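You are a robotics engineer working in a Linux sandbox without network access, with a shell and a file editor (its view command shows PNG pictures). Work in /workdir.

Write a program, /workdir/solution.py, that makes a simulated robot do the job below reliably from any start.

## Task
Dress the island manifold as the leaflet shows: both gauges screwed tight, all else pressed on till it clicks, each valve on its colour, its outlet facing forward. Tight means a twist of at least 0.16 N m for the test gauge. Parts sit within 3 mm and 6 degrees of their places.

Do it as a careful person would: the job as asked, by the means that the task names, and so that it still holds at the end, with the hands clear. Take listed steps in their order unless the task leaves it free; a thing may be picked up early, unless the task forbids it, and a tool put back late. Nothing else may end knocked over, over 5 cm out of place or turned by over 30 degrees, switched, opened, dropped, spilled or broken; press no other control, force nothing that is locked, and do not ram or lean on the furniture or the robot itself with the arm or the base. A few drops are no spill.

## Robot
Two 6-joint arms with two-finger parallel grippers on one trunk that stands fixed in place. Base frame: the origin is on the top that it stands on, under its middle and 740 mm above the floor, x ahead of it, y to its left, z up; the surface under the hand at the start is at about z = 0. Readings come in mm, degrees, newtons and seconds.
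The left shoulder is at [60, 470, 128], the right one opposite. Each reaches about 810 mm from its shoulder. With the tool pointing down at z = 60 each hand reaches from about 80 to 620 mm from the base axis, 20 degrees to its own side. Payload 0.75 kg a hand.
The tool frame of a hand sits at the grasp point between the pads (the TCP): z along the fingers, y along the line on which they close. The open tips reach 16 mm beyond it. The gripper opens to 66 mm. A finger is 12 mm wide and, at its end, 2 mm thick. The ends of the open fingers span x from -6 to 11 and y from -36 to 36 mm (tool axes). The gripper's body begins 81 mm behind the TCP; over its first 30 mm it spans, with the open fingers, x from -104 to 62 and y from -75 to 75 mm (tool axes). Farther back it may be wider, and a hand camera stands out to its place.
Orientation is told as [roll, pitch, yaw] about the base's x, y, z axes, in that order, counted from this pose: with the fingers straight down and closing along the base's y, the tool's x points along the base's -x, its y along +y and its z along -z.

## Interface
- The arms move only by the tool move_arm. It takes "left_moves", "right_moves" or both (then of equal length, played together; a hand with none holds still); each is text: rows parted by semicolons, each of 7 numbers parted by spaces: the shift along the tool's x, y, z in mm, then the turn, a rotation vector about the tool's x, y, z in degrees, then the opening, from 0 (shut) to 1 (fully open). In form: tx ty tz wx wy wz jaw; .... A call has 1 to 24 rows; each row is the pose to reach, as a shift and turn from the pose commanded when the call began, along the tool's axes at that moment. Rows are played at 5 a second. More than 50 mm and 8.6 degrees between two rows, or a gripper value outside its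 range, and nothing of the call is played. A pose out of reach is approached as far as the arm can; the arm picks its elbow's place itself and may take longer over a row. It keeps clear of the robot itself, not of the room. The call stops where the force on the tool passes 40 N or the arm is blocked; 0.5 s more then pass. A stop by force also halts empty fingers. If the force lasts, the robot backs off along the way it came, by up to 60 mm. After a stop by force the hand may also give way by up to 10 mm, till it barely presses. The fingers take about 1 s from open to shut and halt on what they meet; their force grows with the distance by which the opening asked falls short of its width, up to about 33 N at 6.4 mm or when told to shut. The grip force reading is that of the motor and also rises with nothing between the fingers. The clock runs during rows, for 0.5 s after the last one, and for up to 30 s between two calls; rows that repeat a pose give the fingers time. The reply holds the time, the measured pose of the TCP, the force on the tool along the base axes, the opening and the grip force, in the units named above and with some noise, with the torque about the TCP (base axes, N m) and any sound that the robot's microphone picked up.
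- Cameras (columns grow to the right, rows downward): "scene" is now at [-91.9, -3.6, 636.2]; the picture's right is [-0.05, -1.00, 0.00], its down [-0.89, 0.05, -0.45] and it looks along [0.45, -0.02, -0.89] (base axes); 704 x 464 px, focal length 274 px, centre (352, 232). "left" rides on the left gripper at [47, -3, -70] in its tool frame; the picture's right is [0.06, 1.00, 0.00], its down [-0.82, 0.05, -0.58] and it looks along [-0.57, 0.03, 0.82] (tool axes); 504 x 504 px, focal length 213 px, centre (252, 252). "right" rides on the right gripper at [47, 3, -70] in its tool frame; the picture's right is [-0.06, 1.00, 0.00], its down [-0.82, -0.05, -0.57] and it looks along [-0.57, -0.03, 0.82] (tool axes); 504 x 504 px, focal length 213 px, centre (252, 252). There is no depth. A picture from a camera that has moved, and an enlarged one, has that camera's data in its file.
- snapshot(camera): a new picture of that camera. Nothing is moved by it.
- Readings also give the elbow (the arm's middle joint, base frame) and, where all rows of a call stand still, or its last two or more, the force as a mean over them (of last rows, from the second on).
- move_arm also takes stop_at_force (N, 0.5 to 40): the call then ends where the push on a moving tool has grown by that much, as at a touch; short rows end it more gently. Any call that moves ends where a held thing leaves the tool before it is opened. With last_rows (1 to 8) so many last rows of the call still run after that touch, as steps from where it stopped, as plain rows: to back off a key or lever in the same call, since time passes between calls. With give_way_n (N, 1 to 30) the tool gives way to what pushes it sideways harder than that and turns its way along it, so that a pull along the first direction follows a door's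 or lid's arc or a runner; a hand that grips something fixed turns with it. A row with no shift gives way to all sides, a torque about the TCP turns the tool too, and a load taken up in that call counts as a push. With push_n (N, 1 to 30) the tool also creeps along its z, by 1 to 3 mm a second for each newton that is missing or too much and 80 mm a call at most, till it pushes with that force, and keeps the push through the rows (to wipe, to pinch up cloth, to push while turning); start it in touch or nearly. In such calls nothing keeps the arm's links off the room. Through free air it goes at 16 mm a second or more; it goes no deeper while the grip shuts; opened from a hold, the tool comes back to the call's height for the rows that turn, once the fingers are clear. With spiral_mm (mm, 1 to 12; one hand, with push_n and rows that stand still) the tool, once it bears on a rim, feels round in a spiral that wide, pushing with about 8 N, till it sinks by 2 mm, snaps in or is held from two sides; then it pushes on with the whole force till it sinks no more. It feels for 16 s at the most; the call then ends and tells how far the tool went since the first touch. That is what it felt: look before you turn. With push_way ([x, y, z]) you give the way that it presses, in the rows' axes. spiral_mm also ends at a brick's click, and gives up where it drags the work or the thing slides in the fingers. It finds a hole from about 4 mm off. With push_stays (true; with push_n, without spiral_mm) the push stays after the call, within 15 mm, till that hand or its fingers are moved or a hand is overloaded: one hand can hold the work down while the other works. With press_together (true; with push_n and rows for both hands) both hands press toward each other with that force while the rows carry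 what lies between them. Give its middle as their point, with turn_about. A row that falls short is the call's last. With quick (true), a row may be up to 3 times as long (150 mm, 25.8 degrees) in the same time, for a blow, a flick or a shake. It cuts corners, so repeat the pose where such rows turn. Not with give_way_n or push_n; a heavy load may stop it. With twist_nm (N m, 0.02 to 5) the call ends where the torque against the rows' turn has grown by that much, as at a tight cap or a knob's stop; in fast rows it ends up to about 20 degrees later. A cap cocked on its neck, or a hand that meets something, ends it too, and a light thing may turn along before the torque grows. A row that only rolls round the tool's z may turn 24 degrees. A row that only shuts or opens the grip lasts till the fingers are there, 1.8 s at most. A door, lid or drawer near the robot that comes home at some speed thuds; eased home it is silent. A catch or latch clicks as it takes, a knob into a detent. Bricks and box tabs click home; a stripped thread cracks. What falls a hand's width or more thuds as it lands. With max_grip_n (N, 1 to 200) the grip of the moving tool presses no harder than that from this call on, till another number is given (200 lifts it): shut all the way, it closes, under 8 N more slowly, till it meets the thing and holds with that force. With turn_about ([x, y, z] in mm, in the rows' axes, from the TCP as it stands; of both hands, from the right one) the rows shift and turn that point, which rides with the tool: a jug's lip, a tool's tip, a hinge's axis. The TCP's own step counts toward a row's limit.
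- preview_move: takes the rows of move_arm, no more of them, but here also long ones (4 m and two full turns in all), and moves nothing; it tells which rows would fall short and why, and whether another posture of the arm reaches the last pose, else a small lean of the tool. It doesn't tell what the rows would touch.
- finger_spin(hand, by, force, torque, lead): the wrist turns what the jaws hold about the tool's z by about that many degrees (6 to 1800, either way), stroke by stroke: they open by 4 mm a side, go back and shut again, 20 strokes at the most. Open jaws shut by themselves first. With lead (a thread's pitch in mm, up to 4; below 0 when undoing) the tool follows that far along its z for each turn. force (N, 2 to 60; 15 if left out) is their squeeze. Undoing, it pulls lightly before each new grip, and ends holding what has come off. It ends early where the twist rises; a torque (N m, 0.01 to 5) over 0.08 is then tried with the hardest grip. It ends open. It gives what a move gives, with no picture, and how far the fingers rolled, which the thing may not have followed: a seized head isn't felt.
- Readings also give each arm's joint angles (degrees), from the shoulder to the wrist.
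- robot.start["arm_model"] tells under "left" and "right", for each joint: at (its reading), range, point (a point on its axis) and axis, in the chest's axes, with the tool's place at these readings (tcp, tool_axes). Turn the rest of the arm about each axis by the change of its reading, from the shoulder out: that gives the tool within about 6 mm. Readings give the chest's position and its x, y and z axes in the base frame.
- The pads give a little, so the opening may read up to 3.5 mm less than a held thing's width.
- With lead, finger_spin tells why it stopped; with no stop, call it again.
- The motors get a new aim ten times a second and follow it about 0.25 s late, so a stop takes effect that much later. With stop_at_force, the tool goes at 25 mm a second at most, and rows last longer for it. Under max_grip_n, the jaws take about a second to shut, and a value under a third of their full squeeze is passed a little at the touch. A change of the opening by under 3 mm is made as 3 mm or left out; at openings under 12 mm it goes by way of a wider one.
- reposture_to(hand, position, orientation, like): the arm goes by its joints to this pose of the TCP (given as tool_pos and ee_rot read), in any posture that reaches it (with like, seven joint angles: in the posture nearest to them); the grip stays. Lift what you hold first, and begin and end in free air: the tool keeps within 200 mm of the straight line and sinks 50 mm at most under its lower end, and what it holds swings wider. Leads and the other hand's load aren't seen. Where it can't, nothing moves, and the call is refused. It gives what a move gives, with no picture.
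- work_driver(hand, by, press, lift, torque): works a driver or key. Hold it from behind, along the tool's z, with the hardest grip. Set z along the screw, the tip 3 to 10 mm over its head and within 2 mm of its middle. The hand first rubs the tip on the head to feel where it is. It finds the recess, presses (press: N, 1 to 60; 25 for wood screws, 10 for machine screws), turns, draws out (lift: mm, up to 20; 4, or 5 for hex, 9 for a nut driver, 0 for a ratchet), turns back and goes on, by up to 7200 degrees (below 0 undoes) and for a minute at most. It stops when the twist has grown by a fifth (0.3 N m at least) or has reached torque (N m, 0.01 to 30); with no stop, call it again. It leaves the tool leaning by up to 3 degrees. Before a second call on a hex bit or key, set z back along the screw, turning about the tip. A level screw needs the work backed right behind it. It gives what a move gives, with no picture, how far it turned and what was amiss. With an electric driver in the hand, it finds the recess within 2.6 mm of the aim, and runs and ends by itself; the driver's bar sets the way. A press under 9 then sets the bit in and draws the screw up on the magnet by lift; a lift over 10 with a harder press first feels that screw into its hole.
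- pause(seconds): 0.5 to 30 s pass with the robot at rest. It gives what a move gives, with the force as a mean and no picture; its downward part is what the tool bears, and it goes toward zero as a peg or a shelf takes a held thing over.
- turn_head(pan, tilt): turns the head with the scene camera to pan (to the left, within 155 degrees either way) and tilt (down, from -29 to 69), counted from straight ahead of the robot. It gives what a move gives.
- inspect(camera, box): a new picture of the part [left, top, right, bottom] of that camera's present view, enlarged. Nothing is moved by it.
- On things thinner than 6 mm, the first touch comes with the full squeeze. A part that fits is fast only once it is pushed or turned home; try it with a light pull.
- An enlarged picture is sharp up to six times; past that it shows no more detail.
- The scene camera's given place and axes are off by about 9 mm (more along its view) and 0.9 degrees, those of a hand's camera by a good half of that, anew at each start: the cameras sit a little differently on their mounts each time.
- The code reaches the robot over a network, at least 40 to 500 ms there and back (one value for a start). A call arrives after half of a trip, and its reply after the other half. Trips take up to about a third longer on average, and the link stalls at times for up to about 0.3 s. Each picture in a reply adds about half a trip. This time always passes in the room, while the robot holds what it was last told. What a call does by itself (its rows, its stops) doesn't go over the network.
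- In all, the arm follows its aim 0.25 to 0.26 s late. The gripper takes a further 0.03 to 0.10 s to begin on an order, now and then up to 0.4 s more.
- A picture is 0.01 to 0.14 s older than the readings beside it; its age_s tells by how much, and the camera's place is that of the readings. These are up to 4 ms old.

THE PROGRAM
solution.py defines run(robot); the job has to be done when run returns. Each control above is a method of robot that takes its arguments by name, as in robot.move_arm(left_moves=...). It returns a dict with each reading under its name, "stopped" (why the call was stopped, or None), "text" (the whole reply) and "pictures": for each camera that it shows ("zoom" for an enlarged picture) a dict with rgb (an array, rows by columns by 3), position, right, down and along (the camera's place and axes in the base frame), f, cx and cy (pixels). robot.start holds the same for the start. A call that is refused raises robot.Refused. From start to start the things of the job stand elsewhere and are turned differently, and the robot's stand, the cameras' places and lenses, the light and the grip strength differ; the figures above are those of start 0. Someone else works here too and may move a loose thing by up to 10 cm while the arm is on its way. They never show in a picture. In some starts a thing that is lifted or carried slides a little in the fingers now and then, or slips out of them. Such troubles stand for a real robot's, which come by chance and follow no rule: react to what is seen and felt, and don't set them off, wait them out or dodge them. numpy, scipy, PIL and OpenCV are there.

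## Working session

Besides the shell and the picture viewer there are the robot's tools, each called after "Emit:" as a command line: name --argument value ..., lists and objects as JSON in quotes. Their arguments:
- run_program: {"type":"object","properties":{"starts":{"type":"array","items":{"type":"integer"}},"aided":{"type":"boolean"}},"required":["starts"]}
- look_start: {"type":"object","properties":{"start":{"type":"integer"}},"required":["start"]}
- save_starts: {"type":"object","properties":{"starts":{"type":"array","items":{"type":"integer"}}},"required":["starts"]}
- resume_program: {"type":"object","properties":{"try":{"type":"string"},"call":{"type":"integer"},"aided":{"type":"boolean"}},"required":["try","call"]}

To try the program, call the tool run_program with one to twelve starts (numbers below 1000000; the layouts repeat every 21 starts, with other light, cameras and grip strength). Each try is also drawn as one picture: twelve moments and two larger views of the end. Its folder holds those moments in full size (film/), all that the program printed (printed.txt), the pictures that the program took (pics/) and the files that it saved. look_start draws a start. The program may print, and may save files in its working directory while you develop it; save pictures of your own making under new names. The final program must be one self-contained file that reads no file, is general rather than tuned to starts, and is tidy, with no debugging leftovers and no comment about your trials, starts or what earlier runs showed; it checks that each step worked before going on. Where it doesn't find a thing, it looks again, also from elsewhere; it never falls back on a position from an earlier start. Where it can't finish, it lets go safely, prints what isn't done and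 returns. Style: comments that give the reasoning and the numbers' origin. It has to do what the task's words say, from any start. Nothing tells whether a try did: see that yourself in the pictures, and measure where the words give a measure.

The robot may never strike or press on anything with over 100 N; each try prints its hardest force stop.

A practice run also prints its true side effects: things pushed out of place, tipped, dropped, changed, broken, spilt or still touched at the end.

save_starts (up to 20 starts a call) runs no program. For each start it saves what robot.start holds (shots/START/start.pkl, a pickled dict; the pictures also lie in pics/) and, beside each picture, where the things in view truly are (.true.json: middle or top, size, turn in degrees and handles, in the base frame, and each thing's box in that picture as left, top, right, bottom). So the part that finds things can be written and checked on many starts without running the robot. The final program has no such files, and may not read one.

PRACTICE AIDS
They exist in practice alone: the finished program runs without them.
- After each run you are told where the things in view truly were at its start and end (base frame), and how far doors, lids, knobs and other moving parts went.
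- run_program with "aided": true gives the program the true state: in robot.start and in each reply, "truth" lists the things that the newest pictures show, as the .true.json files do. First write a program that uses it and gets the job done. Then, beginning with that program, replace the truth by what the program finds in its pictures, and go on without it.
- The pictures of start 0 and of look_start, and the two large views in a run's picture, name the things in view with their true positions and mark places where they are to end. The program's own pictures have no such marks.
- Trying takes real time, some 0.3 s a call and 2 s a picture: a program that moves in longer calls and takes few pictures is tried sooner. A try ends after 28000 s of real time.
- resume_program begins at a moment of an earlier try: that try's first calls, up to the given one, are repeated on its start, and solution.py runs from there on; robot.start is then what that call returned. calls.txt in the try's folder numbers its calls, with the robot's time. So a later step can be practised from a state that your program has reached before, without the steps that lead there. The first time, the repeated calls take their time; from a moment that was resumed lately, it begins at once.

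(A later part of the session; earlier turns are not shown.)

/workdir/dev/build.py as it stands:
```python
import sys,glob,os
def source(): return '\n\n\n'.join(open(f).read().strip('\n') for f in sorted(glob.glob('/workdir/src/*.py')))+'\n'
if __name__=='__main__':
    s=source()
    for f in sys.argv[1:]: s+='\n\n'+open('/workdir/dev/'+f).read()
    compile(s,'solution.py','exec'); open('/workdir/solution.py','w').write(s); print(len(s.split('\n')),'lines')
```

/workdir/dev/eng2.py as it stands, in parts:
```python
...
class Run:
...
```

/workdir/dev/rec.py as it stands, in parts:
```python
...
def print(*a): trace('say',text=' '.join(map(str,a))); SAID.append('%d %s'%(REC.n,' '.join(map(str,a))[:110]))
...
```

```bash
cd /workdir/dev; export OMP_NUM_THREADS=1 OPENBLAS_NUM_THREADS=1; python3 ana.py 030_start62 1342 1400 | cut -c1-260; cat ../src/c_things.py | head -160
```

```text
1342 sight near=[0.82, 575.0] far=[0.96, 431.0] pose=[323.0, 8.1, -0.7] far_pose=[322.2, 8.3, 0.7] doubt=[0.1, 0.1, 0.2, 0.1, 0.1, 0.0]
1342 seated kind=blue handwheel share=0.99 count=100 miss=[-0.1, -0.5, -1.0, 0.2, 0.3, -0.0] doubt=[0.4, 0.4, 0.7, 1.3, 1.3, 0.0] votes=0.96
1342 do what=take kind=blue handwheel place=[256.7, 293.4, 9.5]
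1345 locate kind=blue handwheel ev=0.99 shows=929.7 share=0.99 count=99 pose=[257.3, 293.0, 0.0] before=[256.7, 293.4, 0.0]
1347 settle count=0 miss=[1.5, 0.3, 0.4] tolerance=1 trim=[-0.0, -0.1, -0.2, 0.0, 0.2, -0.1] turn=[0.4, -0.0, 0.0]
1348 settle count=1 miss=[0.5, -1.0, 0.6] tolerance=1 trim=[-0.1, -0.1, -0.1, 0.1, 0.2, -0.2] turn=[-0.0, -0.0, 0.2]
1349 settle count=2 miss=[0.1, -0.1, 1.1] tolerance=1 trim=[-0.0, -0.1, 0.0, 0.1, 0.1, -0.2] turn=[0.2, -0.0, -0.1]
1350 reached miss=[0.2, -0.5, -0.8, 0.1, -0.2, -0.3] force=[2.3, -0.1, 4.7]
1351 locate kind=blue handwheel ev=1.0 shows=939.0 share=0.94 count=127 pose=[257.7, 293.5, 0.0] before=[257.3, 293.0, 0.0]
1354 held kind=blue handwheel share=0.93 count=113 grip=[-4.2, -0.2, 14.2] before=[-5.5, -0.0, 15.2] doubt=[0.2, 0.1, 0.4, 0.9, 0.9, 0.9] tool=[263.2, 298.1, 60.0]
1354 do what=fit_part kind=blue handwheel place=[257.7, 293.5, 9.5]
1358 sight near=[0.84, 216.0] far=[0.82, 313.0] pose=[323.7, 9.2, -0.3] far_pose=[321.8, 8.5, 1.3] doubt=[0.3, 0.2, 1.0, 0.3, 0.3, 0.1]
1358 held kind=blue handwheel share=0.93 count=109 grip=[-4.4, 0.0, 14.1] before=[-4.2, -0.2, 14.2] doubt=[0.2, 0.1, 0.4, 0.9, 1.0, 0.8] tool=[277.0, -141.7, 172.4]
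1358 hover miss=[-1.0, 0.3, 26.1, 0.2, 0.3, -0.2]
1360 settle count=0 miss=[0.3, 0.3, -1.3] tolerance=0.45 trim=[-0.1, 0.5, -0.2, -0.0, 0.6, -0.0] turn=[0.1, -0.4, -0.1]
1362 sight near=[0.79, 277.0] far=[0.83, 231.0] pose=[323.7, 9.4, -1.0] far_pose=[322.3, 8.4, 0.7] doubt=[0.3, 0.1, 0.7, 0.2, 0.2, 0.1]
1362 held kind=blue handwheel share=0.96 count=114 grip=[-4.4, -0.0, 14.0] before=[-4.4, 0.0, 14.1] doubt=[0.2, 0.1, 0.4, 0.8, 0.9, 0.8] tool=[277.8, -140.3, 144.7]
1362 hover miss=[0.1, 0.2, -1.3, 0.1, -0.5, 0.0]
1366 sight near=[0.78, 278.0] far=[0.85, 195.0] pose=[323.7, 9.4, -0.9] far_pose=[322.9, 8.3, -0.4] doubt=[0.2, 0.1, 0.6, 0.2, 0.2, 0.1]
1366 held kind=blue handwheel share=0.97 count=115 grip=[-4.4, 0.1, 14.1] before=[-4.4, -0.0, 14.0] doubt=[0.2, 0.2, 0.4, 0.8, 0.9, 0.8] tool=[277.4, -140.3, 131.5]
1366 entered miss=[1.0, -0.2, -9.4, 0.0, -0.3, -105.2] force=[-0.2, 2.9, 3.1] push=4
1367 press push=6 miss=[-0.9, 0.0, 0.8] force=[0.6, -4.0, 9.0] clicks=0 stopped=None
1368 press push=10 miss=[-0.8, -0.1, 0.7] force=[-3.3, 8.9, 9.3] clicks=0 stopped=None
1369 press push=14 miss=[-0.8, -0.1, 0.6] force=[1.6, -6.4, 13.3] clicks=0 stopped=None
1370 press push=18 miss=[-0.8, 0.1, 0.6] force=[2.4, -7.6, 17.5] clicks=0 stopped=None
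1371 press push=22 miss=[-0.7, 0.2, 0.6] force=[3.9, -13.5, 22.1] clicks=0 stopped=None
1372 press push=26 miss=[-0.6, 0.3, 0.6] force=[2.4, -8.1, 21.2] clicks=0 stopped=None
1373 press push=30 miss=[-0.5, 0.5, 0.2] force=[0.4, -0.8, 22.5] clicks=0 stopped=None
1374 press push=34 miss=[-0.9, 2.0, -1.2] force=[2.9, -2.3, 25.4] clicks=0 stopped=None
1375 press push=38 miss=[-0.9, 2.1, -1.3] force=[1.1, -3.2, 30.2] clicks=0 stopped=None
1376 press push=42 miss=[-1.5, 2.8, -2.2] force=[0.5, 4.6, 28.4] clicks=0 stopped=None
1377 press push=46 miss=[-1.5, 3.1, -2.5] force=[-0.9, 11.2, 32.9] clicks=0 stopped=None
1378 press push=50 miss=[-2.3, 2.0, -3.3] force=[1.7, -5.7, -0.4] clicks=1 stopped=stopped in row 4 (left hand): the force on the tool passed its limit at 42 N (the readings are from after the stop); the commanded pose is now the measured one
1381 say text=front blue handwheel on the white valve: the left arm was stopped: stopped in row 3 (left hand): the force on the tool passed its limit at 43 N (the readings are from after the stop); the commanded pose is now the measured one
1381 trouble where=Traceback (most recent call last):
  File "solution.py", line 2474, in attempt
    step(world, *arguments)
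    ~~~~^^^^^^^^^^^^^^^^^^^
  File "solution.py", line 2570, in next_move
    def next_move(world,seat): trace('move',seat=seat.name,state=state(world)); _next(world,seat)
                                                                                ~~~~~^^^^^^^^^^^^
  File "solution.py", line 2443, in next_move
    bring_on(world, held, seat)
    ~~~~~~~~^^^^^^^^^^^^^^^^^^^
  File "solution.py", line 2395, in bring_on
    if not fit_part(world, part, seat, spin):
           ~~~~~~~~^^^^^^^^^^^^^^^^^^^^^^^^^
  File "solution.py", line 2574, in g
    trace('do',what=name,kind=part.kind.name,place=part.place,args=[dict(x._asdict(),arm=x.arm.name) if isinstance(x,Pick) else getattr(x,'name',x) for x in a]); return f(world,part,*a)
                                                                                                                                                                         ~^^^^^^^^^^^^^^^
  File "solution.py", line 2304, in fit_part
    if entered and drive_home(world, part, seat, manifold @ home @ inv(part.grip), clicks):
                   ~~~~~~~~~~^^^^^^^^^^^^^^^^^^^^^^^^^^^^^^^^^^^^^^^^^^^^^^^^^^^^^^^^^^^^^
  File "solution.py", line 2292, in drive_home
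    let_go(part, seat_pose(world, seat))
    ~~~~~~^^^^^^^^^^^^^^^^^^^^^^^^^^^^^^
  File "solution.py", line 2030, in let_go
    withdraw(arm, back)
    ~~~~~~~~^^^^^^^^^^^
  File "solution.py", line 2022, in withdraw
    arm.slide(arm.tool @ shift(z=-distance))
    ~~~~~~~~~^^^^^^^^^^^^^^^^^^^^^^^^^^^^^^^
  File "solution.py", line 950, in slide
    self.insist(self.follow(path, step))
    ~~~~~~~~~~~^^^^^^^^^^^^^^^^^^^^^^^^^
  File "solution.py", line 907, in insist
    raise Trouble(f"the {self.name} arm was stopped: {self.stopped}")
<run_path>.Trouble: the left arm was stopped: stopped in row 3 (left hand): the force on the tool passed its limit at 43 N (the readings are from after the stop); the commanded pose is now the measured one

1388 block old=[0.35, 57.0] new=[0.28, 46.0] pose=[449.7, 350.3, 0.0] before=[452.3, 347.5, 0.0]
# --------------------------------------------------------------------------------------------------
# The things of the job. All sizes are measured from close pictures.
# A part's frame: the origin is in its mouth, z runs along its axis, x along a valve's outlet.
# The manifold's frame: the origin is under the board's middle, x points away from the outlets' side.
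# --------------------------------------------------------------------------------------------------

FRONT, BACK, TUBE_Z, BOARD_TOP = -42, 42, 45.7, 18
ELBOW_Y, NIPPLE_Y, STUB_Y = 150, 90, (25, -35, -95, -155)
ELBOW_TOP, NIPPLE_TOP, STUB_TOP = 89.6, 78.8, 87.4


def manifold_shape():
    shape = Shape(3).box(SAME, (-89, 89), (-200, 200), (0, BOARD_TOP), BOARD)
    for label in ((124.8, 174.9), (-115.1, 15)):
        shape.box(SAME, (-86.7, -69.5), label, (BOARD_TOP, BOARD_TOP + 0.2), WHITE)
    for x, ring, sleeves in ((FRONT, BLUE, (None, BLUE, GREEN, WHITE)), (BACK, RED, (None, RED, YELLOW, None))):
        tube = shift(x, 0, TUBE_Z) @ rot_x(-90)
        shape.turned(tube, (0, -182.4), COPPER, (15.2, -182.4), COPPER, (15.2, -173.3), COPPER, (13.9, -173.3), COPPER,
                     (13.9, 134), BRASS, (16.2, 134), BRASS, (16.2, 175.3), BRASS, (0, 175.3))
        for y in (119.5, -125.2):                                   # clamps on their rails
            shape.box(shift(x, y), (-24, 24), (-8, 8), (BOARD_TOP, BOARD_TOP + 10), OTHER)
            shape.turned(tube, (13.9, y - 6.5), STEEL, (15.2, y - 6.5), STEEL, (15.2, y + 6.5), STEEL, (13.9, y + 6.5))
        shape.turned(shift(x, ELBOW_Y), (16, TUBE_Z), BRASS, (16, 61.7), BRASS, (17.1, 62.7), BRASS, (17.1, 86.7), BRASS,
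                     (15, 86.7), ring, (15, ELBOW_TOP), ring, (11.3, ELBOW_TOP), ring, (0, 77.6))
        shape.hexagon(shift(x, NIPPLE_Y), 21.7, 55.7, 65.5, BRASS)
        shape.turned(shift(x, NIPPLE_Y), (7.8, 65.5), BRASS, (7.8, 77.3), BRASS, (4, NIPPLE_TOP), OTHER, (0, NIPPLE_TOP))
        for y, colour in zip(STUB_Y, sleeves):
            shape.turned(shift(x, y), (10.5, TUBE_Z), colour or COPPER, (10.5, 63.8), COPPER, (11.5, 63.8), COPPER, (11.5, 65.3),
                         COPPER, (7.6, 65.3), COPPER, (7.6, 86.6), COPPER, (6.8, STUB_TOP), COPPER, (6.05, STUB_TOP), BLACK,
                         (0, STUB_TOP))
            if colour:
                shape.turned(tube, (14.7, y - 16.4), colour, (14.7, y + 16.4))
                shape.box(shift(x, y, TUBE_Z), (-15, -14.8), (-17, 17), (-5.5, 5.5), WHITE)
    return shape.done()


MANIFOLD = manifold_shape()
MANIFOLD_SOLIDS = [box_solid(SAME, (-89, 89), (-200, 200), (0, BOARD_TOP))] + [
    solid for x in (FRONT, BACK) for solid in (
        Solid(shift(x, 0, TUBE_Z) @ rot_x(-90), -183, 176, 16.2), Solid(shift(x, ELBOW_Y), TUBE_Z, ELBOW_TOP, 17.1),
        Solid(shift(x, NIPPLE_Y), TUBE_Z, NIPPLE_TOP, 11), *(Solid(shift(x, y), TUBE_Z, STUB_TOP, 9) for y in STUB_Y))]

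# The leaflet leans on a stand; its frame is under the middle of the sheet's foot.
LEAFLET_SHEET = shift(z=3) @ rot_y(30)
LEAFLET = Shape(6).box(LEAFLET_SHEET, (0, 2), (-210, 210), (0, 302), WHITE).done()
LEAFLET_SOLIDS = [box_solid(LEAFLET_SHEET, (-3, 110), (-213, 213), (-3, 305))]

# The pipes stand in a wooden block; its frame is midway between them, y along their line.
PIPE_PITCH, PIPE_FOOT, BLOCK_TOP = 56, 6, 35
BLOCK = Shape(3).box(SAME, (-20, 20), (-50, 50), (0, BLOCK_TOP), BOARD)
for y in (-PIPE_PITCH / 2, PIPE_PITCH / 2):
    BLOCK.turned(shift(0, y, BLOCK_TOP + 0.1), (11.6, 0), BLACK, (0, 0))
BLOCK.done()
BLOCK_SOLID = box_solid(SAME, (-21, 21), (-51, 51), (0, BLOCK_TOP + 1))


def push_fitting(collar, radius):
    """The profile that valves, arresters and the cap begin with: a socket and its release collar."""
    return (0, 12), collar, (8.2, 1), collar, (radius, 0), collar, (radius, 4.4), BRASS, (13.5, 4.4)


OUTLET = shift(z=35.8) @ rot_y(90)


def valve_shape(colour):
    return (Shape(1.2).turned(SAME, *push_fitting(colour, 12.6), BRASS, (13.5, 7.1), colour, (13.9, 7.1), colour, (13.9, 19.1),
                              BRASS, (13.5, 19.1), BRASS, (13.5, 20.2), BRASS, (11.2, 26), BRASS, (10, 26), BRASS, (10, 45.6))
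            .hexagon(SAME, 20, 45.6, 51.8, BRASS).turned(SAME, (3.8, 51.8), STEEL, (3.8, 62.5), STEEL, (2.8, 63.7), STEEL, (0, 63.7))
            .turned(OUTLET, (6.2, 7), BRASS, (6.2, 18.1)).hexagon(OUTLET, 15.5, 18.1, 26.8, STEEL).done())


def turned_shape(spacing, *profile):
    return Shape(spacing).turned(SAME, *profile).done()


def lying(height, middle, tilt, roll=0):
    """The pose of a part that lies on its side along x, with the point middle of its axis at that height."""
    return shift(z=height) @ rot_y(tilt) @ rot_z(roll) @ shift(z=-middle)


class Kind:
    """A kind of part.

    marks: the materials by which it is spotted. body: (from, to, radius) of cylinders that enclose it.
    rests: the ways it can rest on the bench, the usual ones (so many as usual) first.
    holds: heights on its axis where the pads may take it, best first; the first so many as fits serve to fit it."""

    def __init__(self, name, shape, marks, body, rests, usual, holds, fits, outlet=()):
        self.name, self.shape, self.marks, self.body = name, shape, marks, body
        self.rests, self.usual, self.holds, self.fits, self.outlet = rests, usual, holds, fits, outlet
        self.length, self.radius = body[-1][1], max(radius for _, _, radius in body)
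        self.middle = shift(z=self.length / 2)
        self.solids = [Solid(SAME, *piece) for piece in body] + [Solid(OUTLET, *piece) for piece in outlet]
        self.balls = np.concatenate([solid.balls() for solid in self.solids])

    def radius_between(self, low, high):
        return max([radius for start, end, radius in self.body if start < high and end > low], default=0)


def valve(name, colour):
    # On its side it leans on its outlet, to the left or to the right.
    rests = [lying(12.4, 33, 93, 83), lying(12.4, 33, 93, -83), SAME, lying(12.4, 33, 93, 180)]
    return Kind(f"{name} valve", valve_shape(colour), (colour, BRASS) if colour == YELLOW else (colour,),
                [(0, 21, 13.9), (21, 52, 11), (52, 63.7, 3.8)], rests, 3, (13, 17, 45), 3, [(0, 18, 6.2), (18, 26.8, 8.9)])


def handwheel(name, colour):
    shape = turned_shape(1.2, (0, 6), OTHER, (3.5, 0), colour, (8, 0), colour, (8, 7.5), colour, (16.9, 7.5), colour, (16.9, 16.2),
                         colour, (14.8, 18.7), colour, (5.45, 18.7), STEEL, (5.45, 19), STEEL, (0, 19))
    return Kind(f"{name} handwheel", shape, (colour,), [(0, 7.5, 8), (7.5, 19, 16.9)],
                [SAME, shift(z=19) @ rot_x(180), lying(12, 10, 40), lying(16.9, 12, 90)], 1, (12, 6.5), 1)


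def pipe(name, colour):
    shape = turned_shape(2, (0, 0), BLACK, (8, 0), colour, (11.1, 0), colour, (11.1, 109.2), colour, (10.3, 110), colour,
                         (8, 110), BLACK, (0, 110))
    return Kind(f"{name} pipe", shape, (colour,), [(0, 110, 11.1)], [shift(z=PIPE_FOOT), lying(11.1, 55, 90)], 1, (75, 45), 1)


GAUGE = Kind("gauge", turned_shape(
    1.8, (0, 8), OTHER, (7, 0.8), BRASS, (14.5, 0.8), BRASS, (14.5, 17), BRASS, (5.5, 22), BRASS, (5.5, 27.4), BLACK, (24.9, 27.4),
    BLACK, (24.9, 43.3), STEEL, (25.5, 43.3), STEEL, (25.5, 47), STEEL, (23.2, 49.4), STEEL, (22.8, 48.8), WHITE, (2.2, 48.8),
    BLACK, (0, 48.8)),
    (WHITE, BRASS), [(0, 27, 14.5), (27, 50, 25.5)],
    [SAME, lying(25.5, 25, 90), lying(22.3, 25, 68), shift(z=50) @ rot_x(180)], 1, (36, 12), 1)
ARRESTER = Kind("arrester", turned_shape(
    1.5, *push_fitting(WHITE, 13), BRASS, (13.5, 20.5), BRASS, (11.4, 27.5), BRASS, (12.2, 27.5), BRASS, (12.2, 32.3), BRASS,
    (11.4, 32.3), COPPER, (11.4, 48.3), WHITE, (11.4, 66.8), BLUE, (11.4, 71.5), WHITE, (11.4, 74.9), COPPER, (11.4, 86.1), COPPER,
    (8.6, 92), COPPER, (0, 93)),
    (WHITE, COPPER), [(0, 21, 13.5), (21, 93, 11.4)], [lying(12.5, 46.5, 92), SAME], 2, (63, 38, 12), 2)
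CAP = Kind("cap", turned_shape(
    1.2, (0, 12), WHITE, (8.2, 1), WHITE, (13.1, 0.6), WHITE, (13.15, 4), BRASS, (13.3, 19.5), BRASS, (11, 27), BRASS, (10.5, 29.7),
    BRASS, (0, 29.7)),
    (BRASS,), [(0, 21, 13.5), (21, 30, 11.2)], [SAME, lying(13.5, 15, 90), shift(z=30) @ rot_x(180)], 1, (14, 19), 2)
BLUE_PIPE, RED_PIPE = pipe("blue", BLUE), pipe("red", RED)
BLUE_WHEEL, RED_WHEEL = handwheel("blue", BLUE), handwheel("red", RED)


class Seat:
    """A place on the manifold. pose: the part's when it is home; depth: how far it travels from the rim to there."""

    def __init__(self, kind, x, y, home, rim, on=None):
        self.kind, self.pose, self.depth, self.on = kind, shift(x, y, home) @ rot_z(180), rim - home, on
        self.name = f"{'front' if x == FRONT else 'back'} {kind.name}" + (f" on the {on.kind.name}" if on else "")


VALVE_SEATS = [Seat(valve(name, colour), x, STUB_Y[stub], 66, STUB_TOP) for name, colour, x, stub in (
    ("red", RED, BACK, 1), ("yellow", YELLOW, BACK, 2), ("blue", BLUE, FRONT, 1), ("green", GREEN, FRONT, 2), ("white", WHITE, FRONT, 3))]
# The leaflet's steps in their order. Within a step the back row goes first, so that no hand has to reach over a new part.
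STEPS = [[Seat(GAUGE, BACK, NIPPLE_Y, 66, NIPPLE_TOP), Seat(GAUGE, FRONT, NIPPLE_Y, 66, NIPPLE_TOP)],
         [Seat(RED_PIPE, BACK, ELBOW_Y, 66, ELBOW_TOP), Seat(BLUE_PIPE, FRONT, ELBOW_Y, 66, ELBOW_TOP)],
         [Seat(CAP, BACK, STUB_Y[3], 66, STUB_TOP), *(Seat(ARRESTER, x, STUB_Y[0], 66, STUB_TOP) for x in (BACK, FRONT))],
         VALVE_SEATS,
         [Seat(RED_WHEEL if seat.pose[0, 3] == BACK else BLUE_WHEEL, *seat.pose[:2, 3], 118.5, 129.7, seat) for seat in VALVE_SEATS]]
SEATS = [seat for step in STEPS for seat in step]
KINDS = list(dict.fromkeys(seat.kind for seat in SEATS))
```

```bash
cd /workdir/dev; export OMP_NUM_THREADS=1 OPENBLAS_NUM_THREADS=1; python3 ana.py 030_start62 | cut -c1-200 | head -20;  python3 ana.py 030_start62 353 385 | cut -c1-260; ls ../runs/030_start62 | head -20
```

```text
46   82 take blue handwheel [432, 70, 10] ('left', 81) | calls 6 pics 1 sim 38 cpu 4
52  120 take blue handwheel [433, 70, 10] ('left', 82) | calls 10 pics 3 sim 24 cpu 2
62  144 set_down blue handwheel [432, 71, 10]  | calls 9 pics 1 sim 21 cpu 6
71  165 take gauge [186, -151, 25] ('right', 49) | calls 11 pics 3 sim 28 cpu 1
82  193 set_down gauge [186, -150, 25]  | calls 7 pics 1 sim 16 cpu 4
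89  209 take gauge [90, -75, 25] ('left', 10) | calls 11 pics 1 sim 31 cpu 4
100  240 take gauge [90, -77, 25] ('left', 10) | calls 6 pics 1 sim 16 cpu 4
106  256 take gauge [90, -77, 25] ('left', 12) | calls 12 pics 3 sim 24 cpu 1
118  281 fit_part gauge [90, -77, 25]  | calls 47 pics 8 sim 96 cpu 6
165  377 take gauge [268, -268, 25] ('right', 56) | calls 11 pics 3 sim 25 cpu 2
176  401 set_down gauge [266, -267, 25]  | calls 7 pics 1 sim 19 cpu 1
183  420 take gauge [89, -74, 25] ('left', 10) | calls 13 pics 3 sim 29 cpu 1
196  449 fit_part gauge [90, -76, 25]  | calls 40 pics 8 sim 80 cpu 4
236  529 take red pipe [457, 375, 61] ('left', 8) | calls 14 pics 3 sim 31 cpu 0
250  560 fit_part red pipe [455, 375, 61]  | calls 27 pics 8 sim 47 cpu 3
277  607 take blue pipe [447, 320, 61] ('left', 7) | calls 12 pics 3 sim 22 cpu 0
289  629 fit_part blue pipe [444, 320, 61]  | calls 26 pics 8 sim 42 cpu 3
315  672 take cap [362, -469, 15] ('right', 12) | calls 11 pics 3 sim 20 cpu 1
326  692 fit_part cap [360, -468, 15]  | calls 27 pics 8 sim 49 cpu 4
353  741 take arrester [118, -183, 12] ('left', 32) | calls 15 pics 9 sim 21 cpu 5
353 sight near=[0.78, 506.0] far=[0.81, 649.0] pose=[322.7, 8.1, 0.3] far_pose=[322.6, 8.4, 0.2] doubt=[0.1, 0.1, 0.2, 0.1, 0.1, 0.0]
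353 seated kind=cap share=0.95 count=147 miss=[0.3, 0.1, 0.0, 0.2, -0.4, -0.0] doubt=[0.2, 0.2, 0.2, 0.5, 0.7, 0.0] votes=1.68
353 do what=take kind=arrester place=[117.8, -182.7, 12.5]
358 locate kind=arrester ev=0.17 shows=1591.18 share=0.47 count=59 pose=[112.4, -225.8, 14.1] before=[109.0, -228.3, 14.1]
362 block old=[0.34, 55.0] new=[0.29, 47.0] pose=[449.7, 350.3, 0.0] before=[452.3, 347.5, 0.0]
368 do what=take kind=arrester place=[119.0, -183.9, 12.5]
371 locate kind=arrester ev=0.16 shows=1526.23 share=0.48 count=60 pose=[112.1, -225.9, 14.1] before=[110.0, -229.4, 14.1]
375 block old=[0.35, 57.0] new=[0.28, 46.0] pose=[449.7, 350.3, 0.0] before=[452.3, 347.5, 0.0]
calls.txt
film
film.png
log.pkl
pics
printed.txt
solution.py
start.pkl
trace.pkl
```

```bash
cd /workdir/dev; export OMP_NUM_THREADS=1 OPENBLAS_NUM_THREADS=1; cat pv.py ov.py | head -80; grep -n "^ *35[5-9]\|^ *136[3-6]\|^ *137[7-9]\|^ *138[0-5]" ../runs/030_start62/calls.txt | cut -c1-220
```

```text
# pv.py RUN:n ... -> sheet of raw pictures
from eng2 import *
ims=[];C={}
for a in sys.argv[1:]:
    r,n=a.split(':'); R=C.get(r) or C.setdefault(r,Run(r)); im=R.pic(int(n))['rgb']; k=min(520/im.shape[1],500/im.shape[0])
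    im=cv2.resize(im,None,fx=k,fy=k); c=np.zeros((504,520,3),np.uint8); c[:im.shape[0],:im.shape[1]]=im
    cv2.putText(c,a[4:],(4,16),0,.55,(0,255,255),2); ims.append(c)
while len(ims)%3: ims.append(0*ims[0])
Image.fromarray(np.concatenate([np.concatenate(ims[i:i+3],1) for i in range(0,len(ims),3)])).save('/workdir/pics/a.png')
# ov.py RUN:n ... -> crops around the fitted part (locate/held/over) with wire overlay
from eng2 import *
ims=[];C={}
for a in sys.argv[1:]:
    r,n=a.split(':'); n=int(n); R=C.get(r) or C.setdefault(r,Run(r))
    t=[t for t in R.T if t['n']==n and t['tag'] in('locate','held')][0]
    k=KN[t['kind']]; pose=t['pose'] if t['tag']=='locate' else t['tool']@t['grip']
    v=R.view(n if R.byn[n]['camera']!='scene' else n-1); P=(pose@k.middle)[:3,3]
    h=int(max(k.length*.7,40)*v.per_mm(P)); x,y=v.project(P).astype(int); K=3
    big=cv2.resize(v.rgb,None,fx=K,fy=K,interpolation=cv2.INTER_CUBIC)
    im=overlay(v,[(k.shape,pose)],[],K,3,big.copy())
    for j in (im,):
        j=np.pad(j,((h*K,h*K),(h*K,h*K),(0,0)))[y*K:(y+2*h)*K,x*K:(x+2*h)*K]; j=cv2.resize(j,(380,380),interpolation=cv2.INTER_AREA)
        cv2.putText(j,'%s %s %.2f'%(a[9:],t['tag'],t['share']),(4,16),0,.5,(0,255,255),1); ims.append(j)
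while len(ims)%4: ims.append(0*ims[0])
Image.fromarray(np.concatenate([np.concatenate(ims[i:i+4],1) for i in range(0,len(ims),4)])).save('/workdir/pics/a.png')
355:355 747.8 s move_arm
356:356 750.9 s move_arm
357:357 754.0 s move_arm
358:358 754.3 s snapshot
359:359 755.0 s snapshot
1363:1363 2917.7 s move_arm
1364:1364 2919.3 s move_arm
1365:1365 2919.7 s snapshot
1366:1366 2920.6 s inspect
1377:1377 2939.8 s move_arm
1378:1378 2941.9 s move_arm
1379:1379 2943.2 s move_arm
1380:1380 2945.3 s move_arm
1381:1381 2946.8 s move_arm
1382:1382 2948.6 s pause
1383:1383 2950.3 s move_arm
1384:1384 2950.7 s snapshot
1385:1385 2952.1 s reposture_to
```

```bash
cd /workdir/dev; export OMP_NUM_THREADS=1 OPENBLAS_NUM_THREADS=1; python3 pv.py 030_start62:358 030_start62:371 030_start62:1365 030_start62:1366 030_start62:1384 030_start62:1361
```

```text
(no output)
```

View /workdir/pics/a.png

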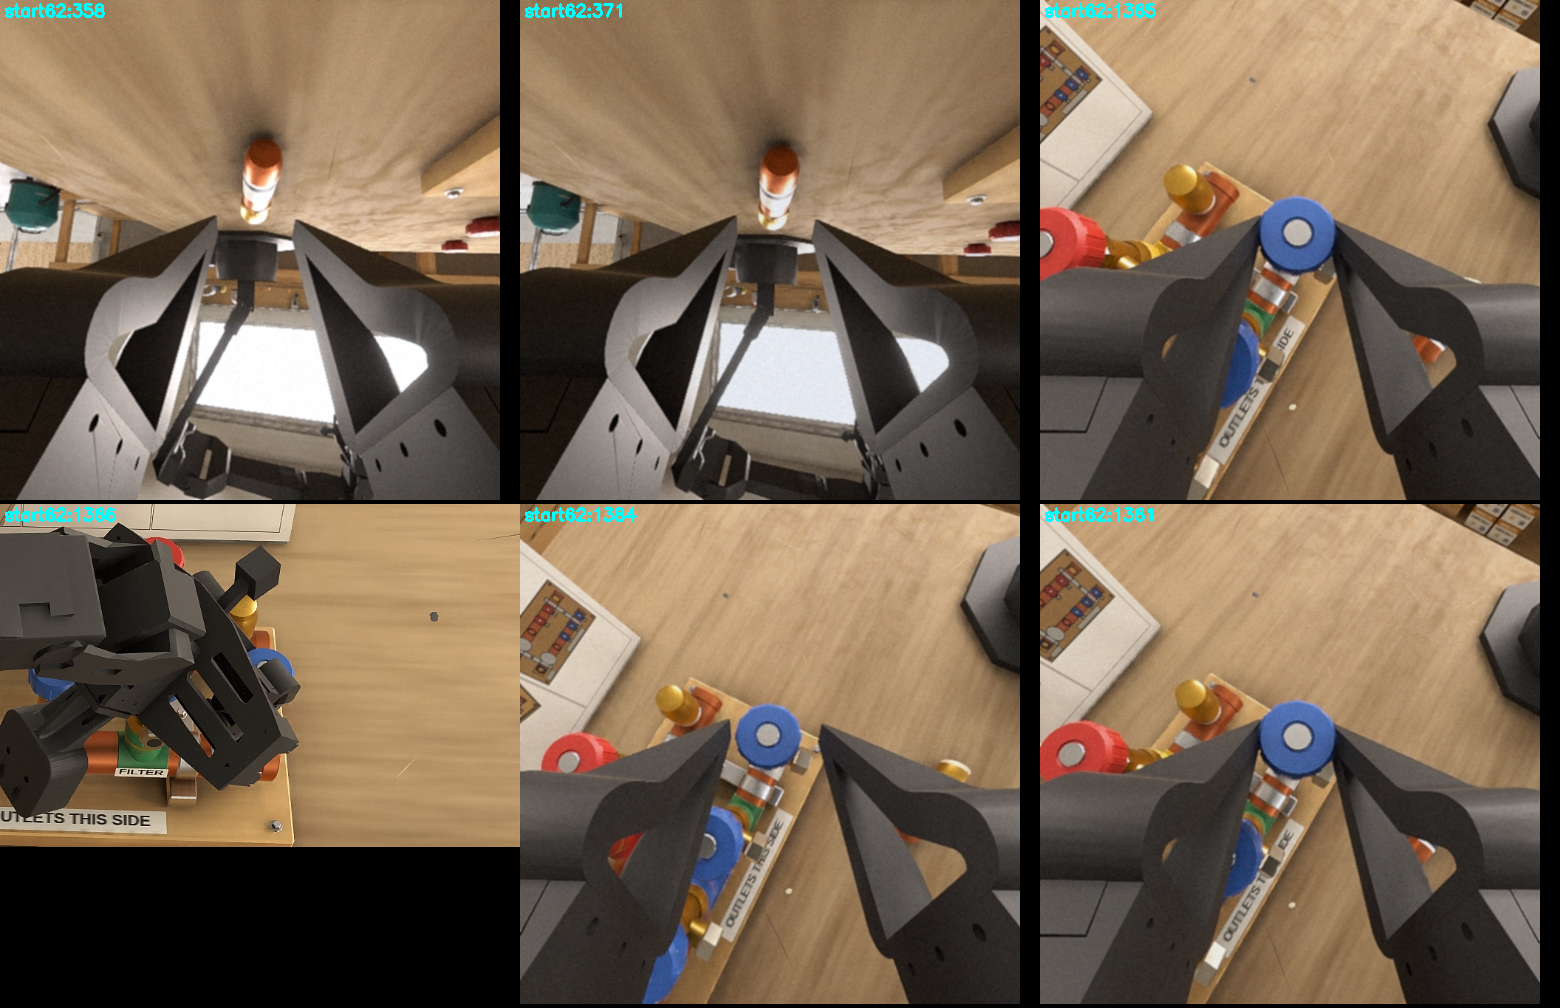

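```bash
cd /workdir/dev; export OMP_NUM_THREADS=1 OPENBLAS_NUM_THREADS=1; cat eng2.py | head -70; python3 - <<'E'
from eng2 import *
R=Run('030_start62')
for n in range(1363,1386):
    e=R.byn[n]
    print(n,{k:(np.round(v,1).tolist() if not isinstance(v,(str,type(None),dict)) else (v[:100] if isinstance(v,str) else v)) for k,v in e.items() if k in('left_tool_pos','left_ee_rot','left_force','left_finger_gap','stopped','name')})
print(R.byn[1378].keys())
print(R.byn[1378].get('text'))
E
```

```text
import sys,time,pickle,glob,json,os
sys.path.insert(0,'/workdir/dev')
import build
exec(compile(build.source(),'/workdir/dev/_src.py','exec')); open('/workdir/dev/_src.py','w').write(build.source())
from tools import *
np.set_printoptions(suppress=True,precision=2,linewidth=170)
class Shot:
    def __init__(s,k): s.start=pickle.load(open(f'/workdir/shots/{k}/start.pkl','rb'))
    def snapshot(s,camera): return s.start
    def inspect(s,camera,box): return {'pictures':{'zoom':s.start['pictures']['scene']}}
def show(view,k=1):
    im=np.clip(view.colour*150,0,255).astype(np.uint8)
    return cv2.resize(im,None,fx=k,fy=k,interpolation=cv2.INTER_CUBIC)
def overlay(view,things,others=[],k=2,reach=3,im=None):
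    im=show(view,k) if im is None else im
    P,n,m=expected_edges(things,view,others)
    if len(P):
        u=view.project(P); o=find_edges(view,u,n,m,reach)
        for a,b in zip(u,o): cv2.circle(im,tuple(((a+.5)*k*16-8).astype(int).tolist()),14,(0,255,0) if abs(b)<1.3 else ((255,0,255) if np.isfinite(b) else (0,255,255)),-1,cv2.LINE_AA,4)
    return im
def wire(im,view,things,k=1,col=(0,255,255)):
    for s,p in things:
        P=carry(p,s.contour(carry(inv(p),view.eye))[0]); P=P[(P-view.eye)@view.pose[:3,2]>10]
        for a in view.project(P):
            if np.abs(a).max()<3000: cv2.circle(im,tuple(((a+.5)*k).astype(int).tolist()),1,col,-1)
    return im
KN={k.name:k for k in KINDS}
def kind_of(n):
    n=n.replace(' banded','').replace('test ','').replace('water hammer ','').replace(' supply','').replace('brass stop end','cap')
    return KN.get(n)
class Run:
    def __init__(s,d):
        s.d=d=d if '/' in d else glob.glob(f'/workdir/runs/{d}')[0]
        s.L=load(d); s.T=pickle.load(open(d+'/trace.pkl','rb')); s.start=pickle.load(open(d+'/start.pkl','rb'))
        s.views=[t for t in s.T if t['tag']=='view']; s.byn={t['n']:t for t in s.views}
    def world(s,st):
        w=World.__new__(World); w.robot=None; w.arms=[]
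        for n,d in st['arms'].items():
            a=Arm.__new__(Arm); a.__dict__.update(d); w.arms.append(a)
            if 'sums' not in d: a.sums=np.eye(6,7); a.sums[3:,6]=-a.bias[:3,3]
        w.__dict__.update(st['world']); w.parts=[]
        A={a.name:a for a in w.arms}
        w.phantoms=[(KN[k],p) for k,p in getattr(w,'phantoms',[])]; w.lost=list(getattr(w,'lost',[]))
        for d in st['parts']:
            p=Part(None,None); p.__dict__.update(d); p.kind=KN[d['kind']]; p.seat=None if d['seat'] is None else SEATS[d['seat']]
            p.hand=A.get(d['hand']); p.failed=[(A[a],t) for a,t in d.get('failed',[])]; w.parts.append(p)
        return w
    def pic(s,n):
        p=dict(list(s.L[n-1]['pics'].values())[0]); p['rgb']=np.array(Image.open(p['file']).convert('RGB')); return p
    def view(s,n,cal=None):
        t=s.byn[n]; w=s.world(t['state']); p=s.pic(n); cam=t['camera']
        if cal is not None:
            for a,b in zip(w.arms,cal.arms): a.offsets,a.mount=b.offsets,b.mount
            w.scene_fix,w.manifold,w.leaflet=cal.scene_fix,cal.manifold,cal.leaflet
        class R:
            def snapshot(self,camera): return {'pictures':{camera:p}}
        w.robot=R()
        v=w.look_scene() if cam=='scene' else w.look(w.arms[cam=='right']); v.w=w; v.n=n; v.cam=cam; v.rgb=p['rgb']; return v
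    def truth(s):
        th={}
        for e in [s.start]+s.L:
            for t in e.get('truth') or []: th[(t['name'],tuple(t['centre']))]=t
        return list(th.values())
def truth_poses(t):
    k=kind_of(t['name']); x,y,z=t['centre']
    if 'valve' in k.name: return [shift(x,y)@rot_z(t['yaw'])@r@shift(-7.4,0,1) for r in k.rests[:2]]
    if k is ARRESTER: return [shift(x,y)@rot_z(t['yaw'])@k.rests[0]]
    return [shift(x,y)@k.rests[0]]
def trace(*a,**k): passTraceback (most recent call last):
  File "<stdin>", line 4, in <module>
KeyError: 1363
```

```bash
cd /workdir/dev; export OMP_NUM_THREADS=1 OPENBLAS_NUM_THREADS=1; cat rec.py; python3 - <<'E'
from eng2 import *
R=Run('030_start62')
for n in range(1363,1386):
    e=R.L[n-1]
    print(n,{k:(np.round(v,1).tolist() if not isinstance(v,(str,type(None),dict)) else (v[:60] if isinstance(v,str) else v)) for k,v in e.items() if k in('left_tool_pos','left_ee_rot','left_force','left_finger_gap','stopped','name')})
print(R.L[1377].keys())
for n in (1378,1379,1380,1381): print(R.L[n-1].get('args'), R.L[n-1].get('text'))
E
```

```text
# ---- dev recorder
import pickle, time, traceback, sys, builtins
LOG=[]; TRACE=[]; SAID=[]
class Rec:
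    def __init__(s,r): s.r=r; s.start=r.start; s.Refused=r.Refused; s.n=0; s.t=r.start['time']; s.np=0; s.w=None
    def __getattr__(s,name):
        def f(**k):
            r=getattr(s.r,name)(**k); s.n+=1; s.t=r.get('time',s.t)
            e={a:b for a,b in r.items() if a!='pictures'}
            e['pics']={c:{a:b for a,b in p.items() if a!='rgb'} for c,p in r.get('pictures',{}).items()}
            s.np+=len(e['pics']); fr=sys._getframe(1); st=[]
            while fr: st.append(fr.f_code.co_name); fr=fr.f_back
            e.update(n=s.n,name=name,args=k,tag='',stack=st[:st.index('run') if 'run' in st else 6][::-1]); LOG.append(e); return r
        return f
REC=None
def trace(tag,**k): TRACE.append(dict(tag=tag,n=REC.n,t=REC.t,cpu=time.process_time(),**k))
def print(*a): trace('say',text=' '.join(map(str,a))); SAID.append('%d %s'%(REC.n,' '.join(map(str,a))[:110]))
def state(w):
    nm=lambda a:a.name if a else None
    ph=[(k.name,p) for k,p in w.phantoms]
    return pickle.loads(pickle.dumps(dict(arms={a.name:{k:v for k,v in a.__dict__.items() if k!='robot'} for a in w.arms},
        world={k:(ph if k=='phantoms' else v) for k,v in w.__dict__.items() if k not in('robot','arms','parts','overview')},
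        parts=[dict(p.__dict__,kind=p.kind.name,seat=SEATS.index(p.seat) if p.seat else None,hand=nm(p.hand),failed=[(a.name,t) for a,t in p.failed]) for p in w.parts])))
def restore(robot,st):
    w=World.__new__(World); w.robot=robot; w.arms=[]; w.parts=[]
    for n,d in st['arms'].items():
        a=Arm.__new__(Arm); a.__dict__.update(d); a.robot=robot; w.arms.append(a)
        if 'sums' not in d: a.sums=np.eye(6,7); a.sums[3:,6]=-a.bias[:3,3]
    w.__dict__.update(st['world']); A={a.name:a for a in w.arms}; K={k.name:k for k in KINDS}
    w.phantoms=[(K[k],p) for k,p in getattr(w,'phantoms',[])]; w.lost=getattr(w,'lost',[])
    for d in st['parts']:
        p=Part(None,None); p.__dict__.update(d); p.kind=K[d['kind']]; p.seat=None if d['seat'] is None else SEATS[d['seat']]; p.hand=A.get(d['hand'])
        p.failed=[(A[a],t) for a,t in d.get('failed',[])]; w.parts.append(p)
    return w
_view=World.view
def _v(self,camera,picture,pose,screens):
    v=_view(self,camera,picture,pose,screens); v.n=REC.n; trace('view',camera=camera,pose=pose,state=state(self)); return v
World.view=_v
_next=next_move
def next_move(world,seat): trace('move',seat=seat.name,state=state(world)); _next(world,seat)
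def _wrap(name):
    f=globals()[name]
    def g(world,part,*a):
        trace('do',what=name,kind=part.kind.name,place=part.place,args=[dict(x._asdict(),arm=x.arm.name) if isinstance(x,Pick) else getattr(x,'name',x) for x in a]); return f(world,part,*a)
    globals()[name]=g
for _n in('take','hand_over','set_down','fit_part','press_on_top','turn_seated'): _wrap(_n)
_run=run
RESUME=None
def run(robot):
    global REC
    REC=Rec(robot); t0=time.time()
    try:
        if RESUME:
            import base64,zlib
            w=restore(REC,pickle.loads(zlib.decompress(base64.b64decode(RESUME)))); w.look_scene(); dress(w); wind_up(w)
        else: _run(REC)
    except Exception: print('CRASH'); SAID.append(traceback.format_exc()[-600:])
    finally:
        pickle.dump(LOG,open('log.pkl','wb')); pickle.dump(TRACE,open('trace.pkl','wb'))
        pickle.dump({k:(v if k!='pictures' else {c:{a:b for a,b in p.items() if a!='rgb'} for c,p in v.items()}) for k,v in robot.start.items()},open('start.pkl','wb'))
        builtins.print('\n'.join(SAID[-6:])); builtins.print('calls',REC.n,'pics',REC.np,'sim %.0f'%REC.t,'cpu %.0f'%time.process_time(),'real %.0f'%(time.time()-t0))
1363 {'stopped': None, 'left_tool_pos': [271.4, -143.3, 137.5], 'left_ee_rot': [-5.4, 45.3, 114.8], 'left_force': [2.4, -5.8, 4.4], 'left_finger_gap': 32.1, 'name': 'move_arm'}
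1364 {'stopped': None, 'left_tool_pos': [271.1, -142.1, 131.6], 'left_ee_rot': [-5.1, 44.7, 115.0], 'left_force': [-0.2, 2.9, 3.1], 'left_finger_gap': 32.1, 'name': 'move_arm'}
1365 {'stopped': None, 'name': 'snapshot'}
1366 {'stopped': None, 'name': 'inspect'}
1367 {'stopped': None, 'left_tool_pos': [271.2, -142.2, 130.4], 'left_ee_rot': [-5.1, 45.1, 115.5], 'left_force': [0.6, -4.0, 9.0], 'left_finger_gap': 32.1, 'name': 'move_arm'}
1368 {'stopped': None, 'left_tool_pos': [271.4, -142.3, 130.3], 'left_ee_rot': [-5.3, 44.7, 115.1], 'left_force': [-3.3, 8.9, 9.3], 'left_finger_gap': 32.1, 'name': 'move_arm'}
1369 {'stopped': None, 'left_tool_pos': [271.4, -142.3, 130.2], 'left_ee_rot': [-5.0, 44.7, 115.5], 'left_force': [1.6, -6.4, 13.3], 'left_finger_gap': 32.1, 'name': 'move_arm'}
1370 {'stopped': None, 'left_tool_pos': [271.4, -142.1, 130.2], 'left_ee_rot': [-5.1, 44.7, 115.5], 'left_force': [2.4, -7.6, 17.5], 'left_finger_gap': 32.1, 'name': 'move_arm'}
1371 {'stopped': None, 'left_tool_pos': [271.5, -142.0, 130.2], 'left_ee_rot': [-5.2, 44.7, 115.5], 'left_force': [3.9, -13.5, 22.1], 'left_finger_gap': 32.1, 'name': 'move_arm'}
1372 {'stopped': None, 'left_tool_pos': [271.6, -141.9, 130.2], 'left_ee_rot': [-5.2, 44.7, 115.4], 'left_force': [2.4, -8.1, 21.2], 'left_finger_gap': 32.1, 'name': 'move_arm'}
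1373 {'stopped': None, 'left_tool_pos': [271.7, -141.7, 129.9], 'left_ee_rot': [-5.4, 44.6, 115.3], 'left_force': [0.4, -0.8, 22.5], 'left_finger_gap': 32.1, 'name': 'move_arm'}
1374 {'stopped': None, 'left_tool_pos': [271.4, -140.1, 128.5], 'left_ee_rot': [-6.0, 43.9, 114.8], 'left_force': [2.9, -2.3, 25.4], 'left_finger_gap': 32.1, 'name': 'move_arm'}
1375 {'stopped': None, 'left_tool_pos': [271.4, -140.0, 128.4], 'left_ee_rot': [-6.3, 43.9, 114.5], 'left_force': [1.1, -3.2, 30.2], 'left_finger_gap': 32.1, 'name': 'move_arm'}
1376 {'stopped': None, 'left_tool_pos': [271.0, -139.3, 127.6], 'left_ee_rot': [-7.6, 43.3, 112.9], 'left_force': [0.5, 4.6, 28.4], 'left_finger_gap': 31.9, 'name': 'move_arm'}
1377 {'stopped': None, 'left_tool_pos': [271.0, -139.0, 127.3], 'left_ee_rot': [-8.3, 43.0, 112.2], 'left_force': [-0.9, 11.2, 32.9], 'left_finger_gap': 31.6, 'name': 'move_arm'}
1378 {'stopped': 'stopped in row 4 (left hand): the force on the tool passed i', 'left_tool_pos': [270.3, -140.1, 126.5], 'left_ee_rot': [-9.0, 42.6, 111.0], 'left_force': [1.7, -5.7, -0.4], 'left_finger_gap': 31.6, 'name': 'move_arm'}
1379 {'stopped': None, 'left_tool_pos': [269.9, -141.8, 127.1], 'left_ee_rot': [-8.9, 44.1, 110.1], 'left_force': [-0.5, -6.5, 7.9], 'left_finger_gap': 31.6, 'name': 'move_arm'}
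1380 {'stopped': None, 'left_tool_pos': [264.7, -143.7, 126.8], 'left_ee_rot': [-9.2, 44.1, 109.3], 'left_force': [-0.2, -2.8, 0.1], 'left_finger_gap': 42.4, 'name': 'move_arm'}
1381 {'stopped': 'stopped in row 3 (left hand): the force on the tool passed i', 'left_tool_pos': [262.8, -139.1, 125.9], 'left_ee_rot': [-13.2, 43.7, 103.6], 'left_force': [-1.4, 7.9, -3.6], 'left_finger_gap': 42.4, 'name': 'move_arm'}
1382 {'stopped': None, 'left_tool_pos': [262.9, -139.2, 125.9], 'left_ee_rot': [-13.1, 43.7, 103.7], 'left_force': [-1.4, 8.3, -2.8], 'left_finger_gap': 42.4, 'name': 'pause'}
1383 {'stopped': None, 'left_tool_pos': [263.8, -138.8, 149.4], 'left_ee_rot': [-11.5, 43.0, 106.0], 'left_force': [-1.0, -0.6, -7.2], 'left_finger_gap': 42.4, 'name': 'move_arm'}
1384 {'stopped': None, 'name': 'snapshot'}
1385 {'stopped': None, 'left_tool_pos': [263.9, -139.2, 150.7], 'left_ee_rot': [-11.5, 43.2, 106.0], 'left_force': [-0.4, 0.5, -2.4], 'left_finger_gap': 42.4, 'name': 'reposture_to'}
dict_keys(['stopped', 'text', 'time', 'left_tool_pos', 'left_ee_rot', 'left_force', 'left_wrist_torque', 'left_finger_gap', 'left_gripper_force', 'left_joint angles', 'left_elbow', 'right_tool_pos', 'right_ee_rot', 'right_force', 'right_wrist_torque', 'right_finger_gap', 'right_gripper_force', 'right_joint angles', 'right_elbow', "left joints allow a turn about the tool's z of", 'chest position', 'chest axes', 'head pan, tilt', 'heard', 'stops so far', 'stopped in row 4 (left hand)', 'pics', 'n', 'name', 'args', 'tag', 'stack'])
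{'left_moves': '-1.764 0.066 1.667 0.073 -0.349 0.024 0.000;-3.534 0.130 3.327 0.145 -0.698 0.048 0.000;-5.313 0.193 4.979 0.217 -1.047 0.072 0.000;-5.313 0.193 4.979 0.217 -1.047 0.072 0.000'} time: 2941.9
left_tool_pos: [270.3, -140.1, 126.5]
left_ee_rot: [-9.0, 42.6, 111.0]
left_force: [1.7, -5.7, -0.4]
left_wrist_torque: [0.28, 0.38, -0.11]
left_finger_gap: 31.6
left_gripper_force: 33.0
left_joint angles: [75.0, 35.2, 0.0, 67.7, -21.8, 37.3, -157.9]
left_elbow: [117.0, 256.0, 338.8]
right_tool_pos: [266.8, -502.4, 278.5]
right_ee_rot: [-1.6, 0.1, 0.1]
right_force: [0.2, 0.4, 0.6]
right_wrist_torque: [-0.01, 0.0, -0.01]
right_finger_gap: 42.4
right_gripper_force: 0.1
right_joint angles: [-7.4, -27.5, 0.0, 106.6, -1.7, 100.8, -7.8]
right_elbow: [-25.0, -459.0, 422.0]
left joints allow a turn about the tool's z of: [10.0, -330.0]
chest position: [0.1, -0.1, 128.0]
chest axes: [[1.0, 0.0, 0.0], [0.0, 1.0, 0.0], [0.0, 0.0, 1.0]]
head pan, tilt: [2.6, 66.3]
heard: snap
stops so far: 1, the hardest at 42 N
stopped in row 4 (left hand): the force on the tool passed its limit at 42 N (the readings are from after the stop); the commanded pose is now the measured one
{'left_moves': '0.432 -0.169 3.570 -1.060 2.015 -3.221 0.000;0.432 -0.169 3.570 -1.060 2.015 -3.221 0.000'} time: 2943.2
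left_tool_pos: [269.9, -141.8, 127.1]
left_ee_rot: [-8.9, 44.1, 110.1]
left_force: [-0.5, -6.5, 7.9]
left_wrist_torque: [1.77, -0.21, 0.23]
left_finger_gap: 31.6
left_gripper_force: 33.0
left_joint angles: [74.8, 34.8, 0.0, 69.1, -22.0, 34.6, -158.0]
left_elbow: [118.2, 258.1, 341.0]
right_tool_pos: [266.8, -502.4, 278.5]
right_ee_rot: [-1.6, 0.1, 0.1]
right_force: [0.1, -0.3, -0.6]
right_wrist_torque: [-0.04, 0.01, -0.01]
right_finger_gap: 42.4
right_gripper_force: 0.1
right_joint angles: [-7.4, -27.5, 0.0, 106.6, -1.7, 100.8, -7.8]
right_elbow: [-25.0, -459.0, 422.0]
left joints allow a turn about the tool's z of: [20.0, -330.0]
chest position: [0.1, -0.1, 128.0]
chest axes: [[1.0, 0.0, 0.0001], [0.0, 1.0, 0.0], [-0.0001, 0.0, 1.0]]
head pan, tilt: [2.6, 66.3]
stops so far: 1, the hardest at 42 N
{'left_moves': '0.000 0.000 0.000 -0.000 0.000 -0.000 0.648;0.000 0.000 0.000 -0.000 0.000 -0.000 0.648'} time: 2945.3
left_tool_pos: [264.7, -143.7, 126.8]
left_ee_rot: [-9.2, 44.1, 109.3]
left_force: [-0.2, -2.8, 0.1]
left_mean force: [0.24, -3.27, 0.09]
left_wrist_torque: [0.18, 0.14, -0.01]
left_finger_gap: 42.4
left_gripper_force: 0.0
left_joint angles: [75.4, 34.8, 0.0, 69.2, -22.3, 34.6, -158.0]
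left_elbow: [115.8, 257.0, 341.1]
left hand out of reach, approached as far as the arm can: row 1 (row 1: the arm can't take that pose from this posture; short by 0.0 mm and 4.0 degrees)
right_tool_pos: [266.7, -502.4, 278.5]
right_ee_rot: [-1.6, 0.1, 0.1]
right_force: [0.3, -0.9, -0.7]
right_mean force: [0.58, -0.02, -0.07]
right_wrist_torque: [0.05, -0.02, 0.02]
right_finger_gap: 42.4
right_gripper_force: 0.0
right_joint angles: [-7.4, -27.5, 0.0, 106.6, -1.7, 100.8, -7.8]
right_elbow: [-25.0, -459.0, 422.0]
left joints allow a turn about the tool's z of: [10.0, -330.0]
chest position: [0.1, -0.1, 128.0]
chest axes: [[1.0, 0.0, 0.0], [0.0, 1.0, 0.0], [0.0, 0.0, 1.0]]
head pan, tilt: [2.6, 66.3]
stops so far: 1, the hardest at 42 N
{'left_moves': '0.017 -0.362 -12.074 0.044 -0.069 -0.014 0.648;-0.160 -0.828 -24.144 0.078 -0.122 -0.025 0.648;-0.361 -1.358 -36.210 0.101 -0.153 -0.034 0.648;-0.502 -1.880 -48.277 0.119 -0.164 -0.046 0.648;-0.502 -1.880 -48.277 0.119 -0.164 -0.046 0.648'} time: 2946.8
left_tool_pos: [262.8, -139.1, 125.9]
left_ee_rot: [-13.2, 43.7, 103.6]
left_force: [-1.4, 7.9, -3.6]
left_wrist_torque: [0.09, 0.1, -0.26]
left_finger_gap: 42.4
left_gripper_force: 0.0
left_joint angles: [75.4, 33.7, 0.0, 71.4, -23.3, 33.1, -161.0]
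left_elbow: [114.0, 261.1, 344.9]
right_tool_pos: [266.7, -502.3, 278.5]
right_ee_rot: [-1.6, 0.1, 0.1]
right_force: [-0.1, -1.2, -0.6]
right_wrist_torque: [-0.06, 0.03, 0.02]
right_finger_gap: 42.4
right_gripper_force: 0.0
right_joint angles: [-7.4, -27.5, 0.0, 106.6, -1.7, 100.8, -7.8]
right_elbow: [-25.0, -459.0, 422.0]
left joints allow a turn about the tool's z of: [10.0, -330.0]
chest position: [0.1, -0.1, 128.0]
chest axes: [[1.0, 0.0, 0.0], [0.0, 1.0, 0.0], [0.0, 0.0, 1.0]]
head pan, tilt: [2.6, 66.3]
stops so far: 2, the hardest at 43 N
stopped in row 3 (left hand): the force on the tool passed its limit at 43 N (the readings are from after the stop); the commanded pose is now the measured one
```

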